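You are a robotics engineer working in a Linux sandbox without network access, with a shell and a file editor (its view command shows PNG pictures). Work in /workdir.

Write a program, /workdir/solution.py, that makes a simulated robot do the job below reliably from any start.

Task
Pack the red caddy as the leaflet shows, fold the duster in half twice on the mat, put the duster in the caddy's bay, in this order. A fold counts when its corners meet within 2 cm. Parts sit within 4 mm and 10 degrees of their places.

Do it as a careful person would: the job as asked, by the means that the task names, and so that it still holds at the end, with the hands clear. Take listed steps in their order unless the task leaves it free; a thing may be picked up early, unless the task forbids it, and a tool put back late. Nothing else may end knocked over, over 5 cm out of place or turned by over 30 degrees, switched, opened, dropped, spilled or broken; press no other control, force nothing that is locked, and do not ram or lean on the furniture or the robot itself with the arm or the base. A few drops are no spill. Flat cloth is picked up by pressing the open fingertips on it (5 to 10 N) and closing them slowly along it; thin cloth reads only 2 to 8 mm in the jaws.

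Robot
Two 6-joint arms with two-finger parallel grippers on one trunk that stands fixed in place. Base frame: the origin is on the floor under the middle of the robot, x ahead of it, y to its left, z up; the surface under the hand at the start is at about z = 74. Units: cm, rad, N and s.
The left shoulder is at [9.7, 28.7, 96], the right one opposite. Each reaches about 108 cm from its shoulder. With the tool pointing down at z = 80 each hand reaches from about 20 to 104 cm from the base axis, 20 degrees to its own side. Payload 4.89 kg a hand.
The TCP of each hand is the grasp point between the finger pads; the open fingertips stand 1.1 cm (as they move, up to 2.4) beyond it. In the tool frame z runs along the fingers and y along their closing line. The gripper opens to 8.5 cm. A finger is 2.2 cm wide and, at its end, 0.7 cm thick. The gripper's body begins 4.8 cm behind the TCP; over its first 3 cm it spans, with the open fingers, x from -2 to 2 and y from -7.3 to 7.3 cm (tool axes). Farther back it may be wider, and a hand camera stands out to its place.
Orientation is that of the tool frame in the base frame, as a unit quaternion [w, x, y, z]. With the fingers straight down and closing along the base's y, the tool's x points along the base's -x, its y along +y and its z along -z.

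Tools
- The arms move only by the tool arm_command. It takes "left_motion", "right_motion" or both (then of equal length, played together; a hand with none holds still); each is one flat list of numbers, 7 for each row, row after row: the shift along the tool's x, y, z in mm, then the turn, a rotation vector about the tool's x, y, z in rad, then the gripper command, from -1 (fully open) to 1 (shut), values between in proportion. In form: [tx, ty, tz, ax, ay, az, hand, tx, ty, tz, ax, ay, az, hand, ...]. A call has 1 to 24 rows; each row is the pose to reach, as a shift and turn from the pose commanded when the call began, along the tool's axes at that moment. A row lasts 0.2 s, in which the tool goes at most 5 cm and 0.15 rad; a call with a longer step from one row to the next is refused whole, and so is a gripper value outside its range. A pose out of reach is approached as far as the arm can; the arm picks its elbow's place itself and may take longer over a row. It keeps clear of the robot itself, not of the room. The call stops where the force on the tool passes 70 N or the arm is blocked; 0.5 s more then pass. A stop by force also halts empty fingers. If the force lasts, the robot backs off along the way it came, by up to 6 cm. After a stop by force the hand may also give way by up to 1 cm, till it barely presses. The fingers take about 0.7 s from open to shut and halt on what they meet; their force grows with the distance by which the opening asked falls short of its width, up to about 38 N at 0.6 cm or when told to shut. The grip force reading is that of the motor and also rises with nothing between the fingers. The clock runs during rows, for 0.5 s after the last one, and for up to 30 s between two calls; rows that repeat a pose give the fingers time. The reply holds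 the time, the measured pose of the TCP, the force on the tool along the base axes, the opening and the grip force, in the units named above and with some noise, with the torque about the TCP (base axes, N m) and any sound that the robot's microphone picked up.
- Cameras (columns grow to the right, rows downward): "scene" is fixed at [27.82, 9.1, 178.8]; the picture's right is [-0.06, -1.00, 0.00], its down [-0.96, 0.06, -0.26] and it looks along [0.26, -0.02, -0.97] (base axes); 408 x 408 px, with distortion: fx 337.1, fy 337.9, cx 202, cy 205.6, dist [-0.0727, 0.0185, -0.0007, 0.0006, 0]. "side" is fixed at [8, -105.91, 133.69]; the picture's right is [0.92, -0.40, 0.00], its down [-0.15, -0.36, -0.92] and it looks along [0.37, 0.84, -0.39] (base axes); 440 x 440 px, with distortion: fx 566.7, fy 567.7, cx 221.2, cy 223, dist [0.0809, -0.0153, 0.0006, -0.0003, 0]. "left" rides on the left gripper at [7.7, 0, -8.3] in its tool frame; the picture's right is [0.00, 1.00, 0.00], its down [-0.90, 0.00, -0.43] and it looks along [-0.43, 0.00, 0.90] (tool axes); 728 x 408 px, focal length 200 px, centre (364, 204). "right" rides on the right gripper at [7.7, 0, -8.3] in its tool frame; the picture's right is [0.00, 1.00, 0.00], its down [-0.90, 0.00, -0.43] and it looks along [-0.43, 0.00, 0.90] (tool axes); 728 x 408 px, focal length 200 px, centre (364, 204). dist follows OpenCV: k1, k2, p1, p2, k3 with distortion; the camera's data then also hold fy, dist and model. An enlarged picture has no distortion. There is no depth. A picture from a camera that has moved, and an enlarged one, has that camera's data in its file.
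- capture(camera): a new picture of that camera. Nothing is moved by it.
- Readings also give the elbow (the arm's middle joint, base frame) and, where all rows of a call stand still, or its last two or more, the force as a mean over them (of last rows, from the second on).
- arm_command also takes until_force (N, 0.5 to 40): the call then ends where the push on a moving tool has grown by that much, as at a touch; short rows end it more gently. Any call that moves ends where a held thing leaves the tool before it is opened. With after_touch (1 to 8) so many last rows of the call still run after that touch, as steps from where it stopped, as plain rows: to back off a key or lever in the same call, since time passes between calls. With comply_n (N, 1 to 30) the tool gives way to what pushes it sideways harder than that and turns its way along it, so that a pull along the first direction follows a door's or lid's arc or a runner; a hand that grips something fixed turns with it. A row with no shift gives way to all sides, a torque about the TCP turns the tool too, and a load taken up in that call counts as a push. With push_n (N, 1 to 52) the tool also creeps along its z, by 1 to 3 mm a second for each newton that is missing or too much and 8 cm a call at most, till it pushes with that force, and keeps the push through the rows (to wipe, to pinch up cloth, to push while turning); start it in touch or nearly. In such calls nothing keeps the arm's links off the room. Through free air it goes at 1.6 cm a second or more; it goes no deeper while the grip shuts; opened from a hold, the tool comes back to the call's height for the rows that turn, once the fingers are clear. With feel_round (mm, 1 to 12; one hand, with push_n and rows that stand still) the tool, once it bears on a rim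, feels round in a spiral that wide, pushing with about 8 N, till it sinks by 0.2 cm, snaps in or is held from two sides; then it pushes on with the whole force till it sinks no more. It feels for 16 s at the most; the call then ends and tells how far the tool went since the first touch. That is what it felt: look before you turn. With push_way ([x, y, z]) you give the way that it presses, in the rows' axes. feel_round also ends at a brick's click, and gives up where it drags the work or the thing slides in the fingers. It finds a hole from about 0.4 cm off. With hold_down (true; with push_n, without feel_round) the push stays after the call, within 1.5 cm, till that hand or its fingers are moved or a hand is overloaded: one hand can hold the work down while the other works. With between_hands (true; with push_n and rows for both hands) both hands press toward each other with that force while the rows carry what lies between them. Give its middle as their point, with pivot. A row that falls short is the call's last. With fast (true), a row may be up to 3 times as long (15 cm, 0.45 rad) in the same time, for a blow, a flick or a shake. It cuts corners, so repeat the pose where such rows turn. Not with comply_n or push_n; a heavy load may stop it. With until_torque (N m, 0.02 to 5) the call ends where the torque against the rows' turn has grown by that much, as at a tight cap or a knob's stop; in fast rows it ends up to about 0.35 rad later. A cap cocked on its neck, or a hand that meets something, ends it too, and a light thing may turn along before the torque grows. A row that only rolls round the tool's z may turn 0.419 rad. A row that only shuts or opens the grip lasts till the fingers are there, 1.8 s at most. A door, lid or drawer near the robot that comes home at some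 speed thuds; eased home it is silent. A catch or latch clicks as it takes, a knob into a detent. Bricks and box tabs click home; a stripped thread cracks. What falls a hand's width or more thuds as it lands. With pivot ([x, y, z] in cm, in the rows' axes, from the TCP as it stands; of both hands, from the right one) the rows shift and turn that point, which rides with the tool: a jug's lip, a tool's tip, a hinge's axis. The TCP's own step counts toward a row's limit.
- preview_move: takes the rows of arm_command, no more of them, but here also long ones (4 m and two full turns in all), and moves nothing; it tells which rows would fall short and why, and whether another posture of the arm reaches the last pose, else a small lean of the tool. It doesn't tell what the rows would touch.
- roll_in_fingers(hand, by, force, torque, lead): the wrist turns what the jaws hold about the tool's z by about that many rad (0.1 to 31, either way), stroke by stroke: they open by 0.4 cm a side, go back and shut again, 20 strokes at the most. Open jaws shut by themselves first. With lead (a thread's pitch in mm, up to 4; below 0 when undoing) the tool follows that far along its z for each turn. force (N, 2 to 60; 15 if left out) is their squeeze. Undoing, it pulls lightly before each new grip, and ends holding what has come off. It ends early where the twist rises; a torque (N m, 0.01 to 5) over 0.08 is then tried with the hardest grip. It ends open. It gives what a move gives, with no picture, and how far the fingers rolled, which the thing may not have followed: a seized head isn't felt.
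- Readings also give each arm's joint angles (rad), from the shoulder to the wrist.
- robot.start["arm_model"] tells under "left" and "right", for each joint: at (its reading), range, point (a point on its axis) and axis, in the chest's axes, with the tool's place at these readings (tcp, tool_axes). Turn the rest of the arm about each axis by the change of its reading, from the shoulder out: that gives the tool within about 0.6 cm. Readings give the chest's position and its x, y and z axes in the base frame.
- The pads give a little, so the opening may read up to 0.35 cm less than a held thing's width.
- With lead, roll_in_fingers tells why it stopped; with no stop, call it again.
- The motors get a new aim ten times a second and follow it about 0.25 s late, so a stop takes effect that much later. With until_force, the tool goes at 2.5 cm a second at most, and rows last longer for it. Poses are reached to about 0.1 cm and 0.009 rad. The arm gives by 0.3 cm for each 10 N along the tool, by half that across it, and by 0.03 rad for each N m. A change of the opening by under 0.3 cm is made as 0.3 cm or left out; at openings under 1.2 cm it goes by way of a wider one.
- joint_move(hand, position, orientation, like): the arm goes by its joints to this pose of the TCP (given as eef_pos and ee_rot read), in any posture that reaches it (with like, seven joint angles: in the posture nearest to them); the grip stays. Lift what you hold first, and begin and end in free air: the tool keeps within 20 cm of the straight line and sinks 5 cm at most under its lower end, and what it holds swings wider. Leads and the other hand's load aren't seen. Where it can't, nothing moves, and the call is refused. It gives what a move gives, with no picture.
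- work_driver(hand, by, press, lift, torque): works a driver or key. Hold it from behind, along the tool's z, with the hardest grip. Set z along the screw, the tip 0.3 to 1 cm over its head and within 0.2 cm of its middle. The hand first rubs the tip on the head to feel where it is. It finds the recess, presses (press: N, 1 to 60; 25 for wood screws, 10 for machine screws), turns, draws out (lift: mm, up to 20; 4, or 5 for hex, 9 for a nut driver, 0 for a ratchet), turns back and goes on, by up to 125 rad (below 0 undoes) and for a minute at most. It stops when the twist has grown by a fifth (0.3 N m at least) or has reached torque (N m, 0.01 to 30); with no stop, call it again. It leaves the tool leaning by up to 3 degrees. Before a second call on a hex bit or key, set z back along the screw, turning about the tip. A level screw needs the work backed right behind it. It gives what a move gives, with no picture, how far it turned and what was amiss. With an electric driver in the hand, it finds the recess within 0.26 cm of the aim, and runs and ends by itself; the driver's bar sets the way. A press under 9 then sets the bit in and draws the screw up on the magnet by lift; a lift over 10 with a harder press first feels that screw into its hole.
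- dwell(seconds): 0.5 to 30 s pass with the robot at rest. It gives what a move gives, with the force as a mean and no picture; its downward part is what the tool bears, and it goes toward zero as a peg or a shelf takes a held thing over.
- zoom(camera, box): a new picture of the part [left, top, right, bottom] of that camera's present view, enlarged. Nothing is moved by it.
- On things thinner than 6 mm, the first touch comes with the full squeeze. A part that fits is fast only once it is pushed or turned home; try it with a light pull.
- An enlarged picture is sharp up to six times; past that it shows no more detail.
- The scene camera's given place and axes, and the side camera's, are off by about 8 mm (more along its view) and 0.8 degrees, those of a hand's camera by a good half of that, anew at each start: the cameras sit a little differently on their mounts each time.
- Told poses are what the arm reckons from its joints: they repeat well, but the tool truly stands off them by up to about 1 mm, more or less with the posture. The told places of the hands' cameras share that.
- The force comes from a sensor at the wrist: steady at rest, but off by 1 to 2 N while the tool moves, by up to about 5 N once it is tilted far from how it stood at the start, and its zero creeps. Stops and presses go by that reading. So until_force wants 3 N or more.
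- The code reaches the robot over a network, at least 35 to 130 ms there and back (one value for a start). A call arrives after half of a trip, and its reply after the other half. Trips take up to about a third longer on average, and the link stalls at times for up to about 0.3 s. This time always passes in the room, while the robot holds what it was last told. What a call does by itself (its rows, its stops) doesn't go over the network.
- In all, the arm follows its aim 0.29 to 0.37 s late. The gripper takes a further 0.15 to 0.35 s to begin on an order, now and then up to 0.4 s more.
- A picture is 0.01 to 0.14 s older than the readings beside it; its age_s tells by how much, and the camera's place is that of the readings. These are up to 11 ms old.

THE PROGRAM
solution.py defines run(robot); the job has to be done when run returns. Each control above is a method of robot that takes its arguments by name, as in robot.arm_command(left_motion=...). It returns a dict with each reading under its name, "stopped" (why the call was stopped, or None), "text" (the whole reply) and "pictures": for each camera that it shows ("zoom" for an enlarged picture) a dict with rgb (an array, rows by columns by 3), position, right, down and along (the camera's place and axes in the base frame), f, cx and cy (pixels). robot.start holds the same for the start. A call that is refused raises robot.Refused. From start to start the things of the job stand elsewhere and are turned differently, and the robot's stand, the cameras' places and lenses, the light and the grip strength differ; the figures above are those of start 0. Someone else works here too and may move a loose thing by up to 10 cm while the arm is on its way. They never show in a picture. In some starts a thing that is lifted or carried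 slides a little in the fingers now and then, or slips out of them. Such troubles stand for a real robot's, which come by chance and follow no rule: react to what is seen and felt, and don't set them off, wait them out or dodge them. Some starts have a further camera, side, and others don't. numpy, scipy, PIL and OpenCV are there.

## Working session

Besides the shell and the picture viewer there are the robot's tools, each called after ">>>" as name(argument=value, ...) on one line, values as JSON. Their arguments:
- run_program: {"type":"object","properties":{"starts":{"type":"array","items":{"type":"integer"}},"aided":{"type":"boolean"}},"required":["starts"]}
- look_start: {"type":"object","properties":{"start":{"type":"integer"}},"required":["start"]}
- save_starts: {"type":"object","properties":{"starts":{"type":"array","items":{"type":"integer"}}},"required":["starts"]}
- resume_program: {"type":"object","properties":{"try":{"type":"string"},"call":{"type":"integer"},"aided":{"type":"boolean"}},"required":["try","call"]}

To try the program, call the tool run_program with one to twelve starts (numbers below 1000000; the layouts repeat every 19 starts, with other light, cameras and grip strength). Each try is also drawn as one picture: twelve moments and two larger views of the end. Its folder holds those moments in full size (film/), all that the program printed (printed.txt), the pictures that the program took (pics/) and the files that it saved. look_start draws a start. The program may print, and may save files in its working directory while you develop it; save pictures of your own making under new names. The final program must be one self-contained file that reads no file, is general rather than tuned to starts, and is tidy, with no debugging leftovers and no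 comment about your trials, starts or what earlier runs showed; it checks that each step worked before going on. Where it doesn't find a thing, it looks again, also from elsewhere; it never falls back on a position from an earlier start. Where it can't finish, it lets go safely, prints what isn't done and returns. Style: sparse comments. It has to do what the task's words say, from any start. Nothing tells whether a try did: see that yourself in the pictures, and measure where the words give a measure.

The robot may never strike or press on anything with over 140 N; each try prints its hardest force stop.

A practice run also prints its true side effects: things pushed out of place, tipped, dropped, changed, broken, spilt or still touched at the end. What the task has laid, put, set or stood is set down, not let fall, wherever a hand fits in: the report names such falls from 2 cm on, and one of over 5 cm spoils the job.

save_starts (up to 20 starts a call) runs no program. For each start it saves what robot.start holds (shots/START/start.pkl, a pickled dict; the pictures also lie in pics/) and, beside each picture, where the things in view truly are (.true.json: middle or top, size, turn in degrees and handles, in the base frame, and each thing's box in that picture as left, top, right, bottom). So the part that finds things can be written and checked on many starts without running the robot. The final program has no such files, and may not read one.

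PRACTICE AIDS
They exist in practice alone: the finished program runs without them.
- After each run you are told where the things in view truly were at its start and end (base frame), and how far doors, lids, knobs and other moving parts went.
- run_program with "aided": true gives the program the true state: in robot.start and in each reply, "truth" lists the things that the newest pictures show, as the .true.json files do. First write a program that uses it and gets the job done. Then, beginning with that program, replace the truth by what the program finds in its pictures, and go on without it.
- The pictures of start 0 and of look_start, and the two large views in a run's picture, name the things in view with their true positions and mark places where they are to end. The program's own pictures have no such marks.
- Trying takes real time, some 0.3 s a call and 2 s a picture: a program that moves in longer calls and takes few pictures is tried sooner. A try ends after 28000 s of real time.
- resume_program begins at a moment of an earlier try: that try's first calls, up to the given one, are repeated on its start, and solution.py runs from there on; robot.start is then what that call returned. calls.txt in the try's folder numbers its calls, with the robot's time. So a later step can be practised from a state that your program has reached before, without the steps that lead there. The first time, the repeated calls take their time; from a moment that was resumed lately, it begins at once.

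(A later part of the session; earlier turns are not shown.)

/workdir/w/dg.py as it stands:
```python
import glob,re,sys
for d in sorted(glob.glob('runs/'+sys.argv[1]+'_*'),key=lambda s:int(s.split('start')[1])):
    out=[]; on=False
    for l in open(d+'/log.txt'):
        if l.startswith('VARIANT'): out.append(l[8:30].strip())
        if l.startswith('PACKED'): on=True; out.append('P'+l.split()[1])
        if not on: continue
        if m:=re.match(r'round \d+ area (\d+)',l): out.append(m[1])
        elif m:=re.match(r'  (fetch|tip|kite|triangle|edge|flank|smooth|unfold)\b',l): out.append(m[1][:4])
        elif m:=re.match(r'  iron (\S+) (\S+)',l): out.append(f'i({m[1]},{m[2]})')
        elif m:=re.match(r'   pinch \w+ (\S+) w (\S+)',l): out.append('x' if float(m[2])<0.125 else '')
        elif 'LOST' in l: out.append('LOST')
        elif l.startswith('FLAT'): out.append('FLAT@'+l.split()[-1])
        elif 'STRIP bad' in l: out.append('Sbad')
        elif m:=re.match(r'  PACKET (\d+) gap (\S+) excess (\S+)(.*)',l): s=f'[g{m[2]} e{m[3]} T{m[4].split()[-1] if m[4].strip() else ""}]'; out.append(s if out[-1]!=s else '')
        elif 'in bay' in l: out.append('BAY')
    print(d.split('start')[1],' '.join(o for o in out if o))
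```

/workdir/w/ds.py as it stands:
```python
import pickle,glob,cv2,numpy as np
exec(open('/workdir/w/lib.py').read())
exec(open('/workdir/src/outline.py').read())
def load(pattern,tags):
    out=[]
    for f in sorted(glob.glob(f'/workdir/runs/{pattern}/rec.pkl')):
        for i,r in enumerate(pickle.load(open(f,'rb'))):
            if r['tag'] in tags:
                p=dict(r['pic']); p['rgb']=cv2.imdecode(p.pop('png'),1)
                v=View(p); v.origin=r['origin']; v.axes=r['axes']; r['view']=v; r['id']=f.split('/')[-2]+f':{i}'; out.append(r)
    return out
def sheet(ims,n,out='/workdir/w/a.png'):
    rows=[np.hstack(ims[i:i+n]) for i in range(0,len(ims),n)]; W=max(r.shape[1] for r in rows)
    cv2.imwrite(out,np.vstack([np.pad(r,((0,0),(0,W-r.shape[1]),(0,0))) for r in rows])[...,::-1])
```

```bash
cd /workdir; cat src/cloth.py; cat src/job.py; cat w/p.py w/layouts.py w/build.sh
```

```text
# Ways to pinch: turn of the closing line from the tip's bisector, opening, and how far inside. A tip shut in the jaws stays crimped.
ACROSS, BROAD, WIDE = (np.pi / 2, 4.2, 1.8), (np.pi / 2, 5.5, 2.8), (0.0, 5.5, 2.2)
ON_TOP = (np.pi / 2, 6.0, 4.2), (0.0, 6.0, 5.2)
AT_TIP, AT_HEAP = (ACROSS, BROAD, *ON_TOP), (BROAD, *ON_TOP, WIDE)
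ALONG, HEM = (0.0, 3.2, 1.1), ((0.0, 3.4, 1.1), (0.0, 4.8, 1.7), (0.0, 5.6, 3.0))
EMPTY = 0.125


class ClothHands:
    """Pinching, sliding and laying cloth."""

    def __init__(self, job):
        self.job, self.rig = job, job.rig
        self.arms = self.rig.left, self.rig.right
        nearer = np.clip(local(job.mat, (55, job.mat[1])), (-1.8, -3.3), (0, 3.3))
        self.site = np.r_[place(job.mat, nearer), job.mat[2]]

    def park(self, arms=None):
        """Takes the hands out of the scene camera's view, and first apart where they block each other."""
        for _ in range(3):
            legs = {}
            for arm in arms or self.arms:
                spot = np.array([min(self.site[0] - 8, 58), self.site[1] + arm.side * 40, 99])
                high = arm.within_reach(at(arm.pos, max(arm.pos[2], 90)), arm.rot)
                aside, roll = high + (spot - high) * [0.2, 0.6, 0.6], arm.roll(arm.pos, arm.rot)
                eased = tool_down(arm.radial(aside) - np.clip(roll, -2.2, 2.2)) if abs(roll) > 2.2 else None
                legs[arm] = [dict(pos=high), dict(pos=aside, rot=eased), dict(pos=spot, rot=tool_down(arm.radial(spot) - np.clip(roll, -1.6, 1.6)))]
            if not self.rig.together({arm: leg for arm, leg in legs.items() if norm(leg[-1]['pos'] - arm.pos) > 1} or legs):
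                return
            for arm, other in (self.arms, self.arms[::-1]):
                arm.move(arm.pos + at(5 * unit((arm.pos - other.pos)[:2]), 2), step=1.5)

    def level(self, point):
        if outside(local(self.job.caddy, point), CADDY_SIZE) < 0:
            return TABLE + BAY_FLOOR
        return CLOTH_LEVEL if outside(local(self.job.mat, point), MAT_SIZE) < 0.8 else TABLE

    def is_free(self, point, room):
        """Whether fingers that need this much room keep off the caddy's walls and parts."""
        point = local(self.job.caddy, point)
        return outside(point, CADDY_SIZE) > room or outside(point - BAY_PLACE, BAY_SIZE) < -room

    @staticmethod
    def tip(arm):
        return arm.pos + arm.rot[:, 2] * tip_length(0)

    @staticmethod
    def holding(arms):
        return all(arm.opening > EMPTY for arm in arms)

    def room(self, poses, obstacles=None):
        """How far the hand stays from the packed parts and the leaflet."""
        points = np.vstack([pos + hand_points(round(width)) @ rot.T for pos, rot, width in poses])
        return room_left(points, obstacles or self.job.packer.obstacles(None, caddy=False))

    def carrying(self, arm, tip, rot):
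        """The pose that holds the fingertips at `tip`, leaned for reach and away from the tall parts in the caddy."""
        for lean in np.arange(0, 0.41, 0.1):
            pose = arm.leaning(tip, turn(-heading(self.site[2]) * lean) @ rot)
            if self.room([(pose['pos'], pose['rot'], 3)], self.job.packer.parts_around()) > 2.5:
                break
        return pose

    def aim(self, arm, point, closing, width, away=None, swing=0.0, lean=0.0, strokes=()):
        """Pose that sets both fingertips round the point, with reach and room for the strokes; the camera goes toward `away` if it can."""
        def strain(rot):
            roll = arm.roll(at(point, 77), rot)
            return max(0, abs(roll) - 2.7, abs(roll - swing) - 2.6)

        def cost(rot):
            return 10 * strain(rot) + 0.2 * abs(arm.roll(at(point, 77), rot)) - (0 if away is None else rot[:2, 0] @ unit(away))

        first, second = sorted((tool_down(closing + side * np.pi / 2) for side in (1, -1)), key=cost)
        for upright, more in product((first,) if strain(second) else (first, second), sorted(np.arange(-0.6, 0.61, 0.05), key=abs)):
            axis = upright[:, 1] * (np.sign(np.cross(UP, at(away, 0)) @ upright[:, 1]) if lean else 1)
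            rot = turn(axis * (lean + more)) @ upright
            pos = at(point, self.level(point) + 1.1 * abs(rot[2, 0])) - rot[:, 2] * tip_length(width)
            places = [pos + at(shift, 0) for shift in ((0, 0), *strokes)]
            if (min(arm.slack(p + height * UP, rot) for p in places for height in (0, 3)) > 0.7
                    and self.room([(p, rot, width) for p in places]) > 0.9):
                return dict(pos=pos, rot=rot, width=width)
        return None

    def hover(self, aims, high):
        def legs(arm, aim, least):
            goal = arm.within_reach(aim['pos'] + high * UP, aim['rot'], 0.7)
            return [dict(pos=arm.within_reach(at(arm.pos, max(arm.pos[2], aim['pos'][2] + 3, least)), arm.rot, 0.3)),
                    {**aim, 'pos': arm.within_reach(at(goal, max(goal[2], least)), aim['rot'], 0.7)}, dict(pos=goal)]

        if min(self.room(arm.path(*legs(arm, aim, 0)), self.job.packer.parts_around()) for arm, aim in aims.items()) > 1.5:
            self.rig.together({arm: legs(arm, aim, 0)[:2] for arm, aim in aims.items()})
        else:
            self.rig.together({arm: legs(arm, aim, TABLE + 17) for arm, aim in aims.items()})

    def touch(self, aims, high=8.0):
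        self.hover(aims, high)
        self.rig.together({arm: [dict(pos=aim['pos'] + 1.5 * UP, step=3)] for arm, aim in aims.items()})
        self.land(aims)

    def land(self, aims):
        for (arm, aim), force in product(aims.items(), (3, 6)):
            if force == 3 or arm.pos[2] - aim['pos'][2] > 0.6:
                arm.move(aim['pos'] - 0.7 * UP, step=0.3, until_force=force)

    def draw(self, shifts, lift=4.0):
        """Presses by the downward part of each shift, slides by the rest and lifts."""
        self.rig.together({arm: [dict(pos=arm.pos + shift * UP), dict(pos=arm.pos + shift, step=0.55), dict(count=2),
                                 dict(pos=arm.pos + at(shift, lift), step=1.5)] for arm, shift in shifts.items()})

    def gather(self, arms, press=0.3, count=6, lag=0, shift=(0, 0)):
        """Presses the open fingertips down and shuts them along the cloth; the hand rises `lag` rows after them as they lengthen."""
        shares = np.clip(np.arange(-lag, count + lag + 1) / count, 0, 1)
        self.rig.play({arm: [(arm.pos + at(np.multiply(shift, late), -press)
                              - arm.rot[:, 2] * (tip_length(arm.width * (1 - late)) - tip_length(arm.width)), arm.rot, arm.width * (1 - share))
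                             for late, share in zip(shares, shares[lag:])] for arm in arms})

    def release(self, arms, width=3.0):
        self.rig.together({arm: [dict(width=width), dict(pos=arm.pos - 4 * arm.rot[:, 2], step=1.5),
                                 dict(pos=arm.within_reach(arm.pos - 4 * arm.rot[:, 2] + 4 * UP, arm.rot))] for arm in arms})

    def pinch(self, arm, pinches, away=None, swing=0.0):
        for point, closing, width in pinches:
            aim = self.aim(arm, point, closing, width, away, swing)
            if aim is None or not self.is_free(point, width / 2 + 1.3):
                continue
            self.touch({arm: aim}, 3.5 if norm(self.tip(arm)[:2] - point) < 4 else 9)
            self.gather([arm], count=2)
            arm.move(arm.pos + 2.5 * UP, step=1.3)
            log(f'   pinch {arm.name} {width} w {arm.opening} {self.job.rel(arm)}')  #DBG
            if self.holding([arm]):
                return True
        return False

    def pinch_two(self, pinches):
        """Pinches two spots, one with each hand; gives the hands' axes at the pinch, or None."""
        points = [choices[0][0] for choices in pinches]

        def cost(arms):
            apart = sum(arm.side * point for arm, point in zip(arms, points))
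            facing = bearing(apart) - np.pi / 2
            poses = {arm: (at(point, 77), tool_down(facing - arm.side * np.pi / 2)) for arm, point in zip(arms, points)}
            return (abs(wrap(facing - self.site[2] / 2)) + 0.3 * max(0, 7 - self.rig.clearance(*(poses[arm] for arm in self.arms)))
                    + 0.2 * sum(max(0, 1 - arm.slack(*pose)) for arm, pose in poses.items()))

        first, second = min((self.arms, self.arms[::-1]), key=cost)
        apart = first.side * (points[0] - points[1])
        swing = wrap(self.site[2] - bearing(apart) + np.pi / 2)
        if not self.pinch(first, pinches[0], first.side * apart, swing):
            return None
        upright, lean = {first: first.rot}, np.clip((24 - norm(apart)) / 20, 0, 0.75)
        if lean > 0.05:
            first.move(**first.leaning(self.tip(first), turn(np.cross(UP, at(first.side * unit(apart), 0)) * lean) @ first.rot))
        if not self.pinch(second, pinches[1], second.side * apart, swing):
            first.move(first.pos - 1.8 * UP, step=1)
            return self.release([first])
        upright[second] = second.rot
        return {arm: turn(UP * (bearing(rot[:, 1]) - np.pi / 2)) @ tool_down(0) for arm, rot in upright.items()}

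    def lay_by_two(self, pinches, centre, inset=0.0):
        """Hangs the cloth taut between both hands, shakes it out and draws it onto the mat; gives the place of the held edge."""
        upright = self.pinch_two(pinches)
        if not upright:
            return None
        left, right = (self.tip(arm)[:2] for arm in self.arms)
        middle, gap, facing = (left + right) / 2, max(norm(left - right), 21), bearing(left - right) - np.pi / 2
        way = -1 if (centre - middle) @ flat(facing) > 0 else 1
        swing, top = wrap(self.site[2] - facing), DUSTER_SIDE + 2

        def stage(xy, height, gap, share=1.0, **pace):
            side = heading(facing + swing * share + np.pi / 2) * gap / 2
            return {arm: dict(**self.carrying(arm, at(xy, CLOTH_LEVEL + height) + arm.side * side, turn(UP * swing * share) @ upright[arm]), **pace)
                    for arm in self.arms}

        def go(stages, **options):
            return self.rig.together({arm: [s[arm] for s in stages] for arm in self.arms}, **options)

        def along(distance):
            return place(self.site, [way * distance, np.interp(distance, (-12, 4), (3, 0))])

        lifted, start = middle + 0.7 * (centre - middle), along(-17)
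        stages = [stage(lifted, share * top, gap, 0, step=3) for share in (0.7, 1)]
        stages += [stage(lifted + (start - lifted) * t, top, gap, t) for t in np.linspace(0, 1, 2 + int(abs(swing) / 0.3))[1:]]
        go(stages + stages[-1:] * 2)
        go([stage(start, top, 33.5, step=0.4)], until_force=3)
        gap = norm(self.tip(self.arms[0]) - self.tip(self.arms[1])) - 0.8
        log(f'   taut {gap:.1f} way {way} {[a.opening for a in self.arms]}')  #DBG
        diagonal = gap > 29
        go([stage(start, top, gap)])
        if self.holding(self.arms):
            go([stage(along(s - 16), top + 2, gap, step=14) for s in (-3, -3, 7, 7, -3, -3, 7, 7, 0, 0, 0, 0, 0)], fast=True)
        if not self.holding(self.arms):
            log('   LOST')  #DBG
            empty, other = sorted(self.arms, key=lambda arm: arm.opening)
            self.park([empty])
            return self.draw_out(other, self.tip(other)) if self.holding([other]) else None
        width, ridge, end = pinches[0][0][2], inset > 2, 14.2 - inset
        landing = ((-12, 17, 3), (4, 5, 3), (9, 2.5, 2), (8.5, 0.7, 1)) if diagonal else ((-17, top - 2.5, 2.5), (-7, top - 7, 2.5), (end - 6.5, 8, 3), (end, 2.5, 2), (end, 0.7, 1))
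        go([stage(along(distance), height, gap, step=step) for distance, height, step in landing])
        if ridge and not diagonal:
            go([stage(along(end), 0.1, gap, step=0.4)])
            shift = way * heading(self.site[2])
            self.rig.together({arm: [dict(pos=arm.pos + shift * (width / 2 + 0.3) + UP * (tip_length(width) - tip_length(0) + width / 2 * abs(arm.rot[2, 1])), width=width, count=8)]
                               for arm in self.arms})
            self.draw({arm: shift * 1.2 for arm in self.arms})
            return along(end)
        self.release(self.arms)
        return along(landing[-1][0])

    def arm_for(self, point):
        return max(self.arms, key=lambda arm: min(2, arm.slack(at(point, 78), tool_down(0))) + 0.02 * arm.side * (local(self.site, point)[1] + 10))

    def lay_by_one(self, spot, ways, centre):
        arm = self.arm_for(spot.point)
        return self.draw_out(arm, centre) if self.pinch(arm, spot.pinches(ways)) else None

    def draw_out(self, arm, centre):
        """Hangs the cloth from one hand and draws it out across the mat; gives the place of the held end."""
        start, end = place(self.site, [10 * arm.side, 22]), place(self.site, [-9 * arm.side, -13])
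        way, rot = unit(end - start), tool_down(bearing(arm.rot[:, 1]) - np.pi / 2)
        swing = np.clip(arm.roll(at(start, 110), rot), -2.2, 2.2) - arm.roll(at(start, 110), rot)
        arm.follow(dict(**arm.leaning(at(centre, 100), rot), step=3), *(
            dict(**self.carrying(arm, at(xy, CLOTH_LEVEL + height), turn(-UP * swing) @ rot), step=step, count=count) for xy, height, step, count in
            ((start, 39, 4, 1), (start, 39, 4, 3), (start + 7 * way, 32, 2.5, 1), (end - 8 * way, 7, 3, 1), (end + way, 3, 2, 1), (end, 0.8, 1, 1))))
        self.release([arm])
        return end

    def lay_doubled(self, way, swing, centre, drop=11.3):
        """Lifts the ridge that both hands hold until its two halves hang, and draws them out flat behind it."""
        self.rig.together({arm: [dict(count=2)] for arm in self.arms})
        log('   ridge', [a.opening for a in self.arms])  #DBG
        if not self.holding(self.arms):
            self.release(self.arms)
            return False
        tips, rots = {arm: self.tip(arm)[:2] for arm in self.arms}, {arm: arm.rot for arm in self.arms}
        middle, over = sum(tips.values()) / 2, np.cross(UP, at(way, 0))

        def go(*stages):
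            legs = {arm: [] for arm in self.arms}
            for (xy, height, share, tilt, step), arm in product(stages, self.arms):
                spin = turn(UP * swing * share)
                tip = at(xy, CLOTH_LEVEL + height) + spin @ at(tips[arm] - middle, 0)
                legs[arm].append(dict(**arm.leaning(tip, turn(over * tilt) @ spin @ rots[arm], 1.0), step=step))
            self.rig.together(legs)

        end = centre + (drop / 2 - 1) * way
        start = end - 22 * way
        go((middle, drop + 5, 0, 0, 1.5), *((middle + (start - middle) * t, drop + 5, t, 0, 2.5) for t in (0.5, 1, 1, 1)))
        self.job.show('   hang')  #DBG
        go(*((end - back * way, height, 1, tilt, 1.2) for back, height, tilt in
             ((22, drop + 1, 0), (12, drop - 2, 0.25), (6, drop / 2 + 0.4, 0.45), (0, 1.6, 0.7))))
        held = self.holding(self.arms)
        self.job.show(f'   laid {[a.opening for a in self.arms]}')  #DBG
        self.release(self.arms, 2.4)
        return held

    def iron(self, strokes):
        """Comes down on tips from outside, which uncurls them, and draws the fingertips to their goals; strokes holds a Spot, a goal and a press for each arm."""
        aims, outs = {}, {arm: -flat(stroke[0].inward) for arm, stroke in strokes.items()}
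        for arm, (spot, goal, _) in strokes.items():
            aim = self.aim(arm, spot.point, spot.inward, 0.0, outs[arm], strokes=[goal - spot.point, 1.5 * outs[arm]])
            if aim and self.is_free(goal, 1.8):
                aims[arm] = aim
        if len(aims) == 2 and self.rig.clearance(*((aims[arm]['pos'], aims[arm]['rot']) for arm in self.arms)) < 3:
            for arm in self.arms:
                self.park()
                self.iron({arm: strokes[arm]})
        elif aims:
            above = {arm: aim['pos'] + at(2 * outs[arm], 0) for arm, aim in aims.items()}
            self.hover({arm: {**aim, 'pos': above[arm]} for arm, aim in aims.items()}, 5)
            self.rig.together({arm: [dict(pos=above[arm] + 2.5 * UP, step=2), dict(pos=aim['pos'] + 0.6 * UP, step=0.8)] for arm, aim in aims.items()})
            self.land(aims)
            self.draw({arm: at(strokes[arm][1] - strokes[arm][0].point, -strokes[arm][2]) for arm in aims})

    def slide(self, strokes, press=0.08):
        """Presses fingertips on the top layer and slides it; strokes holds a point and a shift for each arm."""
        aims = {}
        for arm, (point, shift) in strokes.items():
            options = (self.aim(arm, point, bearing(arm.rot[:, 1]) + angle, 0.0, arm.rot[:2, 0], strokes=[shift])
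                       for angle in (0, 0.6, -0.6, 1.2, -1.2))
            aim = next(filter(None, options), None)
            if aim:
                aims[arm] = aim
        if aims:
            self.touch(aims, 6)
            self.draw({arm: at(strokes[arm][1], -press) for arm in aims})


class Job:
    def __init__(self, robot):
        self.rig = Rig(robot)
        self.scene, self.hand_camera = Camera(self.rig, 'scene'), Camera(self.rig, 'right', self.rig.right)
        self.caddy = self.mat = None
        self.packer = Packer(self)

    def stand_aside(self, arm):
        high = arm.within_reach(at(arm.pos, max(arm.pos[2], 104)), arm.rot)
        arm.follow(dict(pos=at(arm.pos + 0.3 * (high - arm.pos), max(arm.pos[2], 92))), dict(pos=high),
                   dict(pos=[36, arm.side * 60, 106], rot=tool_down(0)))

    def sightings(self):
        """Pictures of the table, the cheapest first."""
        if self.caddy is not None:
            self.packer.look_from_above(self.caddy, 28)
        yield self.hand_camera.whole()
        yield self.scene.whole()
        self.stand_aside(self.rig.right)
        yield self.scene.whole()
        for spot in ((55, -30), (75, -30), (60, 0)):
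            self.rig.right.move([*spot, 108], tool_down(0), hold=1)
            yield self.hand_camera.whole()

    def find_caddy(self):
        for view in self.sightings():
            caddy = spot_caddy(view)
            if caddy is None:
                continue
            self.packer.look_from_above(caddy, 28, caddy[2])
            caddy = spot_caddy(self.hand_camera.whole())
            if caddy is not None:
                return self.packer.caddy_is_at(caddy)
        raise Failed('the caddy was not found')

    def follow_caddy(self):
        if not self.packer.track_caddy(self.scene.close_up(self.packer.foam(3))):
            self.find_caddy()
            self.stand_aside(self.rig.right)

    def find_mat(self):
        for aside in (28, 0, -28):
            self.packer.look_from_above(place(self.caddy, (0, aside)), 32, width=0.0)
            self.mat = spot_mat(self.hand_camera.whole(), self.caddy)
            if self.mat is not None:
                return
        raise Failed('the mat was not found')

    def pack_caddy(self):
        self.find_caddy()
        home = self.caddy
        self.packer.slide_caddy(self.packer.nearest_workplace())
        self.packer.calibrate()
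        self.find_mat()
        log('mat', self.mat, 'home', home)  #DBG
        self.packer.pack_all()
        self.packer.slide_caddy(home)

    def true_scene_camera(self):
        """Makes the scene camera agree with the hand's camera on where the mat lies."""
        for _ in range(3):
            self.stand_aside(self.rig.right)
            fix = calibrate_on_mat(self.scene.close_up(place(self.mat, block((0, 0), (22, 24), TABLE, TABLE + 2))).picture, self.mat)
            log('PACKED', self.rig.reply['clock'], 'FIX', self.hand_camera.fix.round(3).tolist(), fix)  #DBG
            if fix is not None and norm(fix / FIX_SPREAD) < 7:
                self.scene.fix = fix
                return
            self.find_mat()
        raise Failed('the scene camera does not show the mat')

    def stow_duster(self):
        self.true_scene_camera()
        Duster(self).fold_and_stow()

    def withdraw(self):
        """Sets down whatever a hand still holds and takes both hands away."""
        if self.packer.grip:
            self.packer.set_down()
        for arm in (self.rig.left, self.rig.right):
            if arm.width == 0 and arm.opening > EMPTY:
                arm.move(at(arm.pos, TABLE + 6), step=1, until_force=4)
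                arm.move(width=3.0)
            self.stand_aside(arm)

    def truth(self):  #DBG
        return {t['name']: t for t in self.rig.reply.get('truth', [])}  #DBG

    def note(self, tag, part):  #DBG
        t = self.truth().get(part.name)  #DBG
        log(part.name[:8], tag, 't', self.rig.reply['clock'], 'w', self.rig.right.opening, f'lean {tilt(self.rig.right.rot):.2f}', part.pos.round(2), *([(t['centre'] - part.pos).round(2), t['yaw'], t['tilt']] if t else []))  #DBG


def run(robot):
    job = Job(robot)
    steps = [('packing the caddy', job.pack_caddy), ('folding the duster and putting it in the bay', job.stow_duster)]
    try:
        job.stand_aside(job.rig.left)
        while steps:
            steps[0][1]()
            del steps[0]
    except (Failed, robot.Refused) as trouble:
        print(f'Not done: {"; ".join(name for name, _ in steps)} ({trouble}).')
    job.withdraw()
Job.until=900
VA,VB=((0.0,3.8,2.3),(0.0,5.2,3.2),(0.0,6.0,4.0)),((0.0,5.2,3.7),(0.0,6.0,4.0))
VARIANTS={**dict.fromkeys((0,3,4,13),(2.4,HEM)),**dict.fromkeys((1,10),(3.2,HEM)),**dict.fromkeys((5,17),(1.5,VA)),**dict.fromkeys((2,6),(1.5,VB)),**dict.fromkeys((8,11),(None,None))}
Job.variant=VARIANTS[2]
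_run=run
def run(robot):
    Job.variant=VARIANTS[layout_of(robot)]; log('VARIANT',Job.variant); _run(robot)

LAYOUTS={0: [55.5, 7.5, 71.2, 39.6], 1: [54.1, -7.8, 71.8, 25.6], 2: [50.5, -2.5, 63.1, 28.6], 3: [70.5, -2.5, 78.6, 28.3], 4: [72.8, -15.6, 57.4, 15.4], 5: [60.5, 2.5, 76.6, 35.6], 6: [70.5, -7.5, 86.0, 26.5], 7: [60.5, 2.5, 77.4, 34.6], 8: [60.5, -2.5, 70.9, 31.8], 9: [79.9, -8.5, 65.4, 25.5], 10: [65.5, 2.5, 80.2, 34.2], 11: [59.3, 7.3, 75.3, 39.5], 12: [60.5, 2.5, 68.4, 32.7], 13: [75.5, -7.5, 92.3, 24.4], 14: [64.3, 6.9, 82.8, 41.7], 15: [73.9, -3.1, 92.2, 29.2], 16: [60.5, 2.5, 79.4, 33.5], 17: [70.5, -2.5, 86.6, 29.7], 18: [70.5, 2.5, 84.7, 35.7]}
def layout_of(robot):
    T={t['name']:t for t in robot.start['truth']}; v=np.r_[T['mat']['top'][:2],T['duster']['centre'][:2]]
    return min(LAYOUTS,key=lambda k:norm(v-LAYOUTS[k]))
cd /workdir; cat src/motion.py src/view.py src/edges.py src/things.py src/mat.py src/pack.py src/outline.py src/cloth.py src/fold.py src/job.py "$@" > solution.py; python -c "import solution"
```

```bash
cd /workdir; cat src/outline.py; cat src/dbg.py; cat src/e38.py src/e36.py; python3 w/dg.py 117 | cut -c1-900
```

```text
DUSTER_SIDE, CLOTH_LEVEL = 27.8, TABLE + MAT_TOP


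def yellow(rgb):
    hsv = cv2.cvtColor(cv2.GaussianBlur(rgb, (0, 0), 0.8), cv2.COLOR_RGB2HSV)
    return ((hsv[..., 0] > 16) & (hsv[..., 0] < 38) & (hsv[..., 1] > 70)).astype(np.uint8)


def flat(angle):
    return heading(angle)[:2]


def leftward(way):
    return np.array([-way[1], way[0]])


class Spot:
    """A point on the duster's edge, with the bearing from it into the cloth."""

    def __init__(self, point, inward):
        self.point, self.inward = np.array(point, float), float(inward)

    def pinches(self, ways):
        """Middle, bearing of the closing line and opening for each way to pinch here."""
        return [(self.point + inset * flat(self.inward), self.inward + angle, width) for angle, width, inset in ways]


class Outline:
    """The duster's silhouette, counter-clockwise in even steps."""
    STEP = 0.25

    def __init__(self, points, view=None):
        self.view = view
        area = cv2.contourArea(points.astype(np.float32), oriented=True)
        points = gaussian_filter1d(points if area > 0 else points[::-1], 1.0, axis=0, mode='wrap')
        closed = np.vstack([points, points[:1]])
        run = np.r_[0, np.linalg.norm(np.diff(closed, axis=0), axis=1).cumsum()]
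        steps = np.arange(0, run[-1], self.STEP)
        self.points = np.stack([np.interp(steps, run, closed[:, i]) for i in (0, 1)], 1)
        moments = cv2.moments(self.points.astype(np.float32))
        self.area, self.centre = abs(area), np.array([moments['m10'], moments['m01']]) / moments['m00']

    def point(self, k, onward=0.0):
        return self.points[(k + np.round(np.divide(onward, self.STEP)).astype(int)) % len(self.points)]

    def nearest(self, point):
        return int(np.linalg.norm(self.points - point, axis=1).argmin())

    def corner(self, k, span=4.0):
        """Inner angle and inward bisector at point k."""
        ahead, behind = self.point(k, span) - self.point(k, 0.5), self.point(k, -span) - self.point(k, -0.5)
        first = np.arctan2(ahead[..., 1], ahead[..., 0])
        angle = (np.arctan2(behind[..., 1], behind[..., 0]) - first) % (2 * np.pi)
        return angle, first + angle / 2

    def spot(self, k, span=3.0):
        return Spot(self.point(k), self.corner(k, span)[1])

    def hem_spot(self, k, way, onward):
        """The spot so far along the outline from point k."""
        along = way * (self.point(k, way * (onward + 2.5)) - self.point(k, way * (onward - 0.8)))
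        return Spot(self.point(k, way * onward), bearing(leftward(along)))

    def way_round(self, start, end):
        return 1 if (end - start) % len(self.points) < len(self.points) / 2 else -1

    def tips(self, bluntest=2.6):
        index = np.arange(len(self.points))
        bulge = np.linalg.norm(self.points - (self.point(index, 2.0) + self.point(index, -2.0)) / 2, axis=1)
        bulge[self.corner(index, 2.0)[0] > np.pi] = 0
        peaks = index[(bulge == maximum_filter1d(bulge, 21, mode='wrap')) & (bulge > 0)]
        return [k for k in peaks if self.corner(k)[0] < bluntest]

    def straight(self, k, way, tolerance=0.8):
        """How far the outline runs straight on from point k."""
        for length in np.arange(3, 45, 0.5):
            run = self.point(k, way * np.arange(1, length, 0.5)) - self.point(k, way * 1.0)
            if np.abs(run @ leftward(unit(run[-1]))).max() > tolerance:
                break
        return length - 1

    def ends(self):
        """The two points that lie farthest apart."""
        first = self.nearest(self.points[np.linalg.norm(self.points - self.centre, axis=1).argmax()])
        second = int(np.linalg.norm(self.points - self.points[first], axis=1).argmax())
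        return int(np.linalg.norm(self.points - self.points[second], axis=1).argmax()), second

    def apex(self):
        """The point farthest from the line between the ends."""
        first, second = (self.point(k) for k in self.ends())
        return int(np.abs((self.points - first) @ leftward(unit(second - first))).argmax())

    def quadrangle(self, yaw):
        """Corners of the quadrangle that fits the straight parts, seen along yaw: far left, near left, near right, far right."""
        centre, _, angle = cv2.minAreaRect(self.points.astype(np.float32))
        pose = np.array([*centre, yaw + wrap(np.radians(angle) - yaw, np.pi / 2)])
        points = local(pose, self.points)
        half, lines = np.abs(points).max(0), []
        for axis, sign in ((0, 1), (1, 1), (0, -1), (1, -1)):
            on = points[(sign * points[:, axis] > 0.3 * half[axis]) & (np.abs(points[:, 1 - axis]) < 0.7 * half[1 - axis])]
            slope, offset = theilslopes(on[:, axis], on[:, 1 - axis], method='joint')[:2] if len(on) > 4 else (0, sign * half[axis])
            lines.append([*np.roll([1, -slope], axis), offset])
        pairs = np.stack([lines, np.roll(lines, -1, 0)], 1)
        return place(pose, np.linalg.solve(pairs[..., :2], pairs[..., 2:])[..., 0])

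    def frame(self, yaw):
        """Middle of that quadrangle and its directions ahead and to the left."""
        q = self.quadrangle(yaw)
        return q.mean(0), unit(q[0] + q[3] - q[1] - q[2]), unit(q[0] + q[1] - q[2] - q[3])

    def leaves(self, origin, way):
        """Where a ray from inside leaves the silhouette."""
        offset = self.points - origin
        return self.points[(np.abs(offset @ leftward(way)) + 100 * (offset @ way < 0)).argmin()]


def top_layer_inset(view, start, end, level):
    """Along the side from start to end (cloth on its left): how far the top layer's edge lies inside the silhouette, near start, midway and near end."""
    along, pitch = unit(end - start), 0.06
    share, depth = np.linspace(0.08, 0.92, int(norm(end - start) / 0.15)), np.arange(-3, 8, pitch)
    points = start + share[:, None, None] * (end - start) + depth[:, None] * leftward(along)
    pixels = view.project(np.insert(points, 2, level, axis=-1))
    cloth = sample(yellow(view.rgb), pixels) > 0
    light = gaussian_filter1d(sample(view.rgb[..., :2].astype(np.float32).mean(2), pixels), 2.0, axis=0)
    rise = gaussian_filter1d(light, 1.5, axis=1, order=1) - gaussian_filter1d(light, 6.0, axis=1, order=1)
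    rim = depth[cloth.argmax(1)]
    inside = cloth & (depth > rim[:, None] + 0.3)
    strength = np.clip(rise / (1.5 * np.median(np.abs(rise[cloth & (depth > rim[:, None] + 1.5)]))), -3, 3) * inside
    lines = np.array(list(product(np.arange(-1, 6, 0.08), np.arange(-4, 4.1, 0.2), (0, 0.2, 0.4, 0.6))))
    shape = np.stack([np.ones_like(share), share - 0.5, (2 * share - 1) ** 2])
    columns = np.clip(np.round((lines @ shape - depth[0]) / pitch).astype(int), 0, len(depth) - 1)
    scores = strength[np.arange(len(share)), columns].mean(1)
    clear = scores > max(1.35, 0.7 * scores.max())
    if not clear.any():
        return np.zeros(3)
    innermost = clear & (lines[:, 0] > lines[clear, 0].max() - 0.3)
    inset = lines[np.where(innermost, scores, 0).argmax()] @ shape - rim
    return np.array([np.median(part) for part in np.array_split(inset, 5)[::2]])


import pickle
def _truth(s): return {t['name']: t for t in s.rig.reply.get('truth', [])}
def _corners(s):
    d=_truth(s).get('duster'); return np.array(d['own_corners'],float) if d else None
def _spread(s):
    c=_corners(s)
    if c is None: return None
    return np.sort(np.linalg.norm(c[:,None]-c,axis=2)[np.triu_indices(4,1)]).round(1).tolist()
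def _show(s,tag):
    d=_truth(s).get('duster') or {}
    c=_corners(s); f=getattr(s,'frame',None)
    if c is None or f is None: return log(tag,'t',s.rig.reply['clock'],d.get('own_corners'),d.get('lies_open'),_spread(s))
    o,a,b,names=f
    log(tag,f"t{s.rig.reply['clock']:.0f}",' '.join(f"{names[i]}({(c[i,:2]-o)@a:.1f},{(c[i,:2]-o)@b:.1f},{c[i,2]-74.5:.1f})" for i in sorted(range(4),key=lambda i:names[i])),_spread(s)[-1] if _spread(s)[-1]<12 else _spread(s)[:2])
def _rel(s,a):
    c=_corners(s)
    if c is None: return ''
    d=c-(a.read('eef_pos')+a.rot[:,2]*2.4)
    return [(i,(a.rot.T@d[i]).round(1).tolist()) for i in range(4) if norm(d[i])<5]
REC=[]
def _keep(s,tag,view,**more):
    pic={k:v for k,v in view.picture.items() if k!='rgb'}
    pic['png']=cv2.imencode('.png',view.rgb)[1]
    REC.append(dict(tag=tag,pic=pic,origin=view.origin,axes=view.axes,c=_corners(s),t=s.rig.reply['clock'],mat=s.mat,caddy=s.caddy,**more))
    pickle.dump(REC,open('rec.pkl','wb'))
Job.corners,Job.spread,Job.show,Job.rel,Job.keep=_corners,_spread,_show,_rel,_keep
def from_truth(robot):
    job=Job(robot); job.scene.whole(); T=_truth(job)
    job.mat=np.r_[T['mat']['top'][:2],np.radians(T['mat']['yaw']+90)]
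    c=T['breakdown caddy']; job.caddy=np.r_[c['centre'][:2],np.radians(c['yaw']+90)]
    for a in (job.rig.left,job.rig.right): a.width=a.opening
    return job

def name_corners(job,way):
    """T/B by height within each pair; a = leading end in fold 2."""
    c=job.corners(); on=np.array([-way[1],way[0]]); order=np.argsort(c[:,:2]@on); names={}
    for end,pair in (('b',order[:2]),('a',order[2:])):
        lo,hi=sorted(pair,key=lambda i:c[i,2]); names[lo]='B'+end; names[hi]='T'+end
    return names
def strip_setup(robot,flipb=False):
    job=from_truth(robot); d=Duster(job); job.side=Camera(job.rig,'side'); job.lcam=Camera(job.rig,'left',job.rig.left)
    d.park()
    v=job.scene.close_up(place(job.mat,block((0,0),(22,22),74,76))); job.scene.fix=calibrate_on_mat([v.picture],job.mat)
    way=heading(job.mat[2]+0.75*np.pi)[:2]; on=np.array([-way[1],way[0]])
    names=name_corners(job,way)
    if flipb: names={i:{'Tb':'Bb','Bb':'Tb'}.get(n,n) for i,n in names.items()}
    job.ix={n:i for i,n in names.items()}
    job.frame=(job.mat[:2],-on,-way,names); job.show('start')
    return job,d,d.outline(View(v.picture,job.scene.fix)),way,on
def stack_setup(robot,names={0:'Bb',1:'Tb',2:'Ta',3:'Ba'}):
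    job=from_truth(robot); d=Duster(job); job.side=Camera(job.rig,'side')
    v=job.scene.close_up(place(job.mat,block((0,0),(22,22),74,76))); job.scene.fix=calibrate_on_mat([v.picture],job.mat)
    way=heading(job.mat[2]+0.75*np.pi)[:2]; on=np.array([-way[1],way[0]])
    job.ix={n:i for i,n in names.items()}
    job.frame=(job.mat[:2],-on,-way,names); job.show('start')
    return job,d,d.outline(View(v.picture,job.scene.fix)),way,on
def _name_corners(job,d,o):
    c=job.corners(); job.names=job.frame=None
    if c is None: return log('FLAT')
    l=local(np.r_[o.centre,d.site[2]],c); s=[norm(c[i,:2]-c[(i+1)%4,:2]) for i in range(4)]
    names={i:('T' if l[i,0]>0 else 'B')+('b' if l[i,1]>0 else 'a') for i in range(4)}
    if len(set(names.values()))<4: names=dict(enumerate(('Ta','Tb','Ba','Bb')))
    log('FLAT',list(names.values()),np.round(s,1),'diag %.1f %.1f'%(norm(c[0,:2]-c[2,:2]),norm(c[1,:2]-c[3,:2])),'z',(c[:,2]-74.6).round(1),'t',job.rig.reply['clock'])
    job.names=names; job.frame=(d.site[:2],-d.second_way,-d.first_way,names)
Job.name_corners=_name_corners; Job.names=None
Job.frame=None; Job.until=1e9

def fence(job,d,arm,edge,inward,depth,width=1.5,lean=0.25,face='x',hold=3,step=0.4):
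    """edge: point on the outer edge line where the fence's middle pushes"""
    h=d.hands; half=1.1 if face=='x' else width/2+0.7
    start=edge-inward*(half+0.9)
    closing=bearing(inward)+(np.pi/2 if face=='x' else 0)
    aim=h.aim(arm,start,closing,width,-inward)
    if aim is None: return log('no aim')
    tip=aim['pos']+aim['rot'][:,2]*tip_length(width)
    aim['rot']=turn(np.cross(UP,at(inward,0))*lean)@aim['rot']
    aim['pos']=at(tip,h.level(start)+half*abs(np.sin(lean)))-aim['rot'][:,2]*tip_length(width)
    h.touch({arm:aim},4); p=arm.pos+0.1*UP
    arm.follow(dict(pos=p),dict(pos=p+at(inward*(0.9+depth),0),step=step),dict(count=hold)); job.show(f'  pushed {depth:.1f}')
    job.keep('touched',job.hand_camera.close_up(block(edge,(5,5),74.5,77)))
    arm.follow(dict(pos=p+at(inward*(depth-0.6),0),step=0.6),dict(pos=p+at(inward*(depth-0.6),4),step=1.5)); job.show('  back')
def pat(job,d,arm,point,width=2.0,force=6):
    h=d.hands; aim=h.aim(arm,point,bearing(arm.rot[:,1]),width,arm.rot[:2,0]); h.touch({arm:aim},4); job.show('  pressing'); arm.move(arm.pos+4*UP,step=1.5); job.show('  pressed')
def square_up(job,d,o,way,on,keep=0.2,order=(0,1),side=1.6,**kw):
    R=d.arms[1]; _,w,n=o.frame(bearing(way)); c=job.corners()[:,:2]; ix={v:k for k,v in job.names.items()}
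    corner=(c@w).min()*w+(c@n).min()*n
    for k in order:
        inward,along=((w,n),(n,w))[k]
        depth=np.clip((c[ix['Tb']]-corner)@inward-keep,0.8,2.5)
        fence(job,d,R,corner+side*along,inward,depth,**kw)
    pat(job,d,R,c[ix['Tb']]+1.3*unit(w+n))
def setup(robot):
    job=from_truth(robot); job.hand_camera.fix=np.array(FIX); d=Duster(job); d.hands.park()
    job.scene.fix=calibrate_on_mat(job.scene.close_up(place(job.mat,block((0,0),(22,24),74,76))).picture,job.mat)
    job.names=dict(enumerate(NAMES)); job.frame=(d.site[:2],-d.second_way,-d.first_way,job.names); job.show('start')
    return job,d
def rename(job,d):
    c=job.corners(); on=d.second_way; order=np.argsort(c[:,:2]@on); names={}
    old=job.names; return
def diffs(job,d,tag):
    c=job.corners(); ix={v:k for k,v in job.names.items()}; e=lambda a,b:np.array([(c[ix[a]]-c[ix[b]])[:2]@-d.second_way,(c[ix[a]]-c[ix[b]])[:2]@-d.first_way]).round(1)
    log(tag,'Ta-Ba',e('Ta','Ba'),'Tb-Bb',e('Tb','Bb'),'Bb-Ba',e('Bb','Ba'),'z',(c[[ix[k] for k in('Ta','Ba','Bb','Tb')],2]-74.5).round(1),job.spread()[-1],d.arms[1].opening)
def carry(job,d,o,kind,run=4):
    h=d.hands; R=d.arms[1]; m,way,on=o.frame(bearing(d.first_way)); bend=o.leaves(m,on); go=on
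    if kind=='along':
        aim=h.aim(R,bend-1.2*on,bearing(way),4.4,on); h.touch({R:aim},5); h.gather([R],0.25,8,2,-2.2*way)
    if kind=='corner':
        go=unit(on+way); tip=o.points[(o.points@go).argmax()]; aim=h.aim(R,tip-2.0*go,bearing(go)+np.pi/2,5.0,go); h.touch({R:aim},5); h.gather([R],0.25,8,2)
    if kind=='small':
        aim=h.aim(R,bend-1.4*on,bearing(on),4.4); aim['rot']=turn(np.cross(UP,at(on,0))*0.06)@aim['rot']; h.touch({R:aim},5); h.gather([R],0.2,8,2,-2.6*on)
    diffs(job,d,'  '+kind+' gathered'); t=h.tip(R)[:2]; rot=R.rot
    R.follow(*(dict(**R.leaning(at(t+s*go,CLOTH_LEVEL+z),rot),step=1.5) for s,z in((0.5,1.5),(run*0.6,4.2),(run+1.5,1.5),(run,0.6))))
    diffs(job,d,'  dragged'); h.release([R]); diffs(job,d,'  released')

def run(robot):
    job=from_truth(robot); job.hand_camera.fix=np.array(FIX); d=Duster(job); d.hands.park()
    job.scene.fix=calibrate_on_mat(job.scene.close_up(place(job.mat,block((0,0),(22,24),74,76))).picture,job.mat)
    if NAMES:
        job.names=dict(enumerate(NAMES)); job.frame=(d.site[:2],-d.second_way,-d.first_way,job.names)
        strip=d.even_hems(); strip and d.fold_again(strip) and d.even_corners()
    else: d.fold(None)
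76 (2.4, ((0.0, 3.4, 1.1) P222.7 202 fetc 214 tip 331 kite 357 tria 623 edge 732 i(0.9,0.4) 744 i(0.8,0.5) 746 FLAT@462.2 [g0.0 e2.89 T10.3] 214 tip 307 tip 356 kite 397 tria 617 edge x 684 i(2.5,0.9) 700 i(1.9,1.0) 748 i(0.5,1.6) 756 FLAT@845.5 [g0.7 e1.30 T3.1]
77 (3.2, ((0.0, 3.4, 1.1) P286.0 196 fetc 295 tip x 287 tip 274 flan 197 tip 240 kite 394 tria 690 i(1.6,1.9) 736 i(1.6,2.4) 746 i(1.3,2.4) 750 edge 727 i(0.9,1.7) 758 i(0.4,1.8) 763 i(0.3,1.9) 763 edge 747 i(0.8,1.9) 756 i(0.9,1.9) 768 i(0.4,0.9) 770 FLAT@853.0 [g0.0 e0.85 T3.0]
78 (1.5, ((0.0, 5.2, 3.7) P233.6 191 fetc 326 tip 248 tip 250 flan 147 tip 235 tip 295 flan 155 tip 270 tip 407 flan 164 tip 210 tip 360 flan 300 kite 344 tria 522 edge 567 edge 638 edge 628 edge
79 (2.4, ((0.0, 3.4, 1.1) P238.9 206 fetc 304 tip 247 tip 237 flan 118 tip 119 tip 284 flan 175 tip 250 tip 292 flan 160 tip 298 tip 334 flan 294 tip 242 kite 334 tria 699 i(1.8,0.9) 720 i(0.9,0.7) 728 i(0.9,0.6) 734 FLAT@818.1
80 (2.4, ((0.0, 3.4, 1.1) P267.1 187 fetc 273 tip 222 tip 267 flan 298 tip 437 tria 715 i(3.0,0.5) 724 edge 757 FLAT@554.0 [g0.0 e0.65 T2.1] BAY [g1.5 e0.28 T1.5]
81 (1.5, ((0.0, 3.8, 2.3) P244.9 219 fetc 217 tip 306 tip 328 flan 183 tip 321 tip 311 kite 346 tria 616 edge 548 edge 589 edge 599 edge 625 flan 247 tip 389 kite 305 kite 306 flan
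82 (1.5, ((0.0, 5.2, 3.7) P226.0 193 fetc 218 tip 300 kite 328 tria 666 i(1.9,0.7) 708 i(1.5,0.3) 710 i(1.5,0.3) 716 edge 638 edge x 536 edge 509 edge 572 flan 377 kite 337 tria 676 i(2.6,1.0) 724 i(1.1,0.4) 727 i(1.1,0.4) 728 edge
84 (None, None) P231.3 188 fetc 164 tip 281 kite 345 tria x 717 i(2.1,1.5) 750 i(0.9,0.7) 770 i(0.9,0.7) 773 FLAT@466.6 [g2.8 e0.53 T2.4] [g1.7 e0.68 T2.9] [g1.6 e0.83 T2.8] 196 tip 327 tria x x 684 i(2.0,1.0) 735 i(1.5,0.8) 763 i(0.8,0.9) 766 FLAT@752.5 [g2.2 e0.73 T2.3] [g2.2 e0.73 T2.3] 197 tip
86 (3.2, ((0.0, 3.4, 1.1) P223.2 205 fetc 218 tip 332 kite 451 tria 603 edge 724 i(1.3,0.4) 741 i(1.2,0.3) 742 i(1.2,0.3) 743 edge 738 i(0.9,0.3) 745 i(0.7,0.2) 746 FLAT@562.0 [g1.7 e1.12 T2.8] [g2.1 e1.03 T2.5] [g1.9 e0.95 T2.3] 204 tip 138 fetc 172 tip 307 kite 363 tria 546 edge
87 (None, None) P236.7 197 fetc 271 tip 272 tip 200 flan 136 tip 251 tip 267 flan 166 tip 239 tip 286 flan 215 tip 244 tip 295 flan 271 tip 364 tip 274 flan 185 tip 320 tip 356 flan 192 tip 290 tip 203 flan 143 tip
89 (2.4, ((0.0, 3.4, 1.1) P231.7 214 fetc 319 tip 368 tria 537 edge 605 edge 707 i(2.1,1.2) 725 i(2.1,1.0) 740 i(1.0,0.4) 754 FLAT@502.7 Sbad 342 tip 246 tip 281 flan 238 tip 281 kite 332 tria 638 edge 745 i(0.7,1.7) 756 i(1.0,1.6) 765 i(0.8,1.5) 754 edge x
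93 (1.5, ((0.0, 3.8, 2.3) P423.5 213 fetc 256 tip 260 tip 279 kite x 354 tria 568 edge 720 i(1.3,0.8) 731 i(1.1,0.8) 746 i(0.8,1.5) 748 edge 625 edge 629 edge 632 flan
```

```bash
cd /workdir; ls; ls tries 2>/dev/null | tail -30; cat w/dg.py; cat w/pk.py
```

```text
pics
runs
shots
solution.py
src
start0
w
import glob,re,sys
for d in sorted(glob.glob('runs/'+sys.argv[1]+'_*'),key=lambda s:int(s.split('start')[1])):
    out=[]; on=False
    for l in open(d+'/log.txt'):
        if l.startswith('VARIANT'): out.append(l[8:30].strip())
        if l.startswith('PACKED'): on=True; out.append('P'+l.split()[1])
        if not on: continue
        if m:=re.match(r'round \d+ area (\d+)',l): out.append(m[1])
        elif m:=re.match(r'  (fetch|tip|kite|triangle|edge|flank|smooth|unfold)\b',l): out.append(m[1][:4])
        elif m:=re.match(r'  iron (\S+) (\S+)',l): out.append(f'i({m[1]},{m[2]})')
        elif m:=re.match(r'   pinch \w+ (\S+) w (\S+)',l): out.append('x' if float(m[2])<0.125 else '')
        elif 'LOST' in l: out.append('LOST')
        elif l.startswith('FLAT'): out.append('FLAT@'+l.split()[-1])
        elif 'STRIP bad' in l: out.append('Sbad')
        elif m:=re.match(r'  PACKET (\d+) gap (\S+) excess (\S+)(.*)',l): s=f'[g{m[2]} e{m[3]} T{m[4].split()[-1] if m[4].strip() else ""}]'; out.append(s if out[-1]!=s else '')
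        elif 'in bay' in l: out.append('BAY')
    print(d.split('start')[1],' '.join(o for o in out if o))
import sys
exec(open('w/ds.py').read())
def tile(r,W=400,H=400,k=0.05):
    v=r['view']; o=Outline(r['outline']); m=o.centre; f=r.get('way',flat(0.75*np.pi)); on=leftward(f)
    X,Y=np.meshgrid((np.arange(W)-W/2)*k,(np.arange(H)-H/2)*k)
    P=m+X[...,None]*on+Y[...,None]*f; im=sample(v.rgb,v.project(np.insert(P,2,75.2,axis=-1)))
    g=im[...,:2].astype(np.float32).mean(2); y=yellow(im)>0; ref=np.median(g[y]); e=np.clip((g/ref-1)*3+1,0.25,1.4)
    im=np.where(y[...,None],np.clip(e[...,None]*[180,180,180],0,255),0).astype(np.uint8).copy()
    if r['c'] is not None and r['names']:
        for i,c in enumerate(r['c']):
            d=v.on_level(v.project(c[None]),75.2)[0][:2]-m; cv2.circle(im,(int(d@on/k+W/2),int(d@f/k+H/2)),3,dict(Tb=(255,0,0),Bb=(0,255,255),Ba=(0,0,255),Ta=(255,0,255))[r['names'][i]],-1)
    cv2.putText(im,f"{r['id'][4:]} {o.area:.0f}",(2,H-4),0,0.45,(255,255,0),1); return im
ims=[]
for pat in sys.argv[1:]:
  for d in sorted(glob.glob('runs/'+pat)):
    R=load(d[5:],['strip','packet','round'])
    for i,r in enumerate(R):
        if r['tag']=='packet' and R[i-1]['tag']!='packet' and 165<Outline(r['outline']).area<212: ims.append(tile(r))
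print(len(ims)); sheet(ims[:16],4)
```

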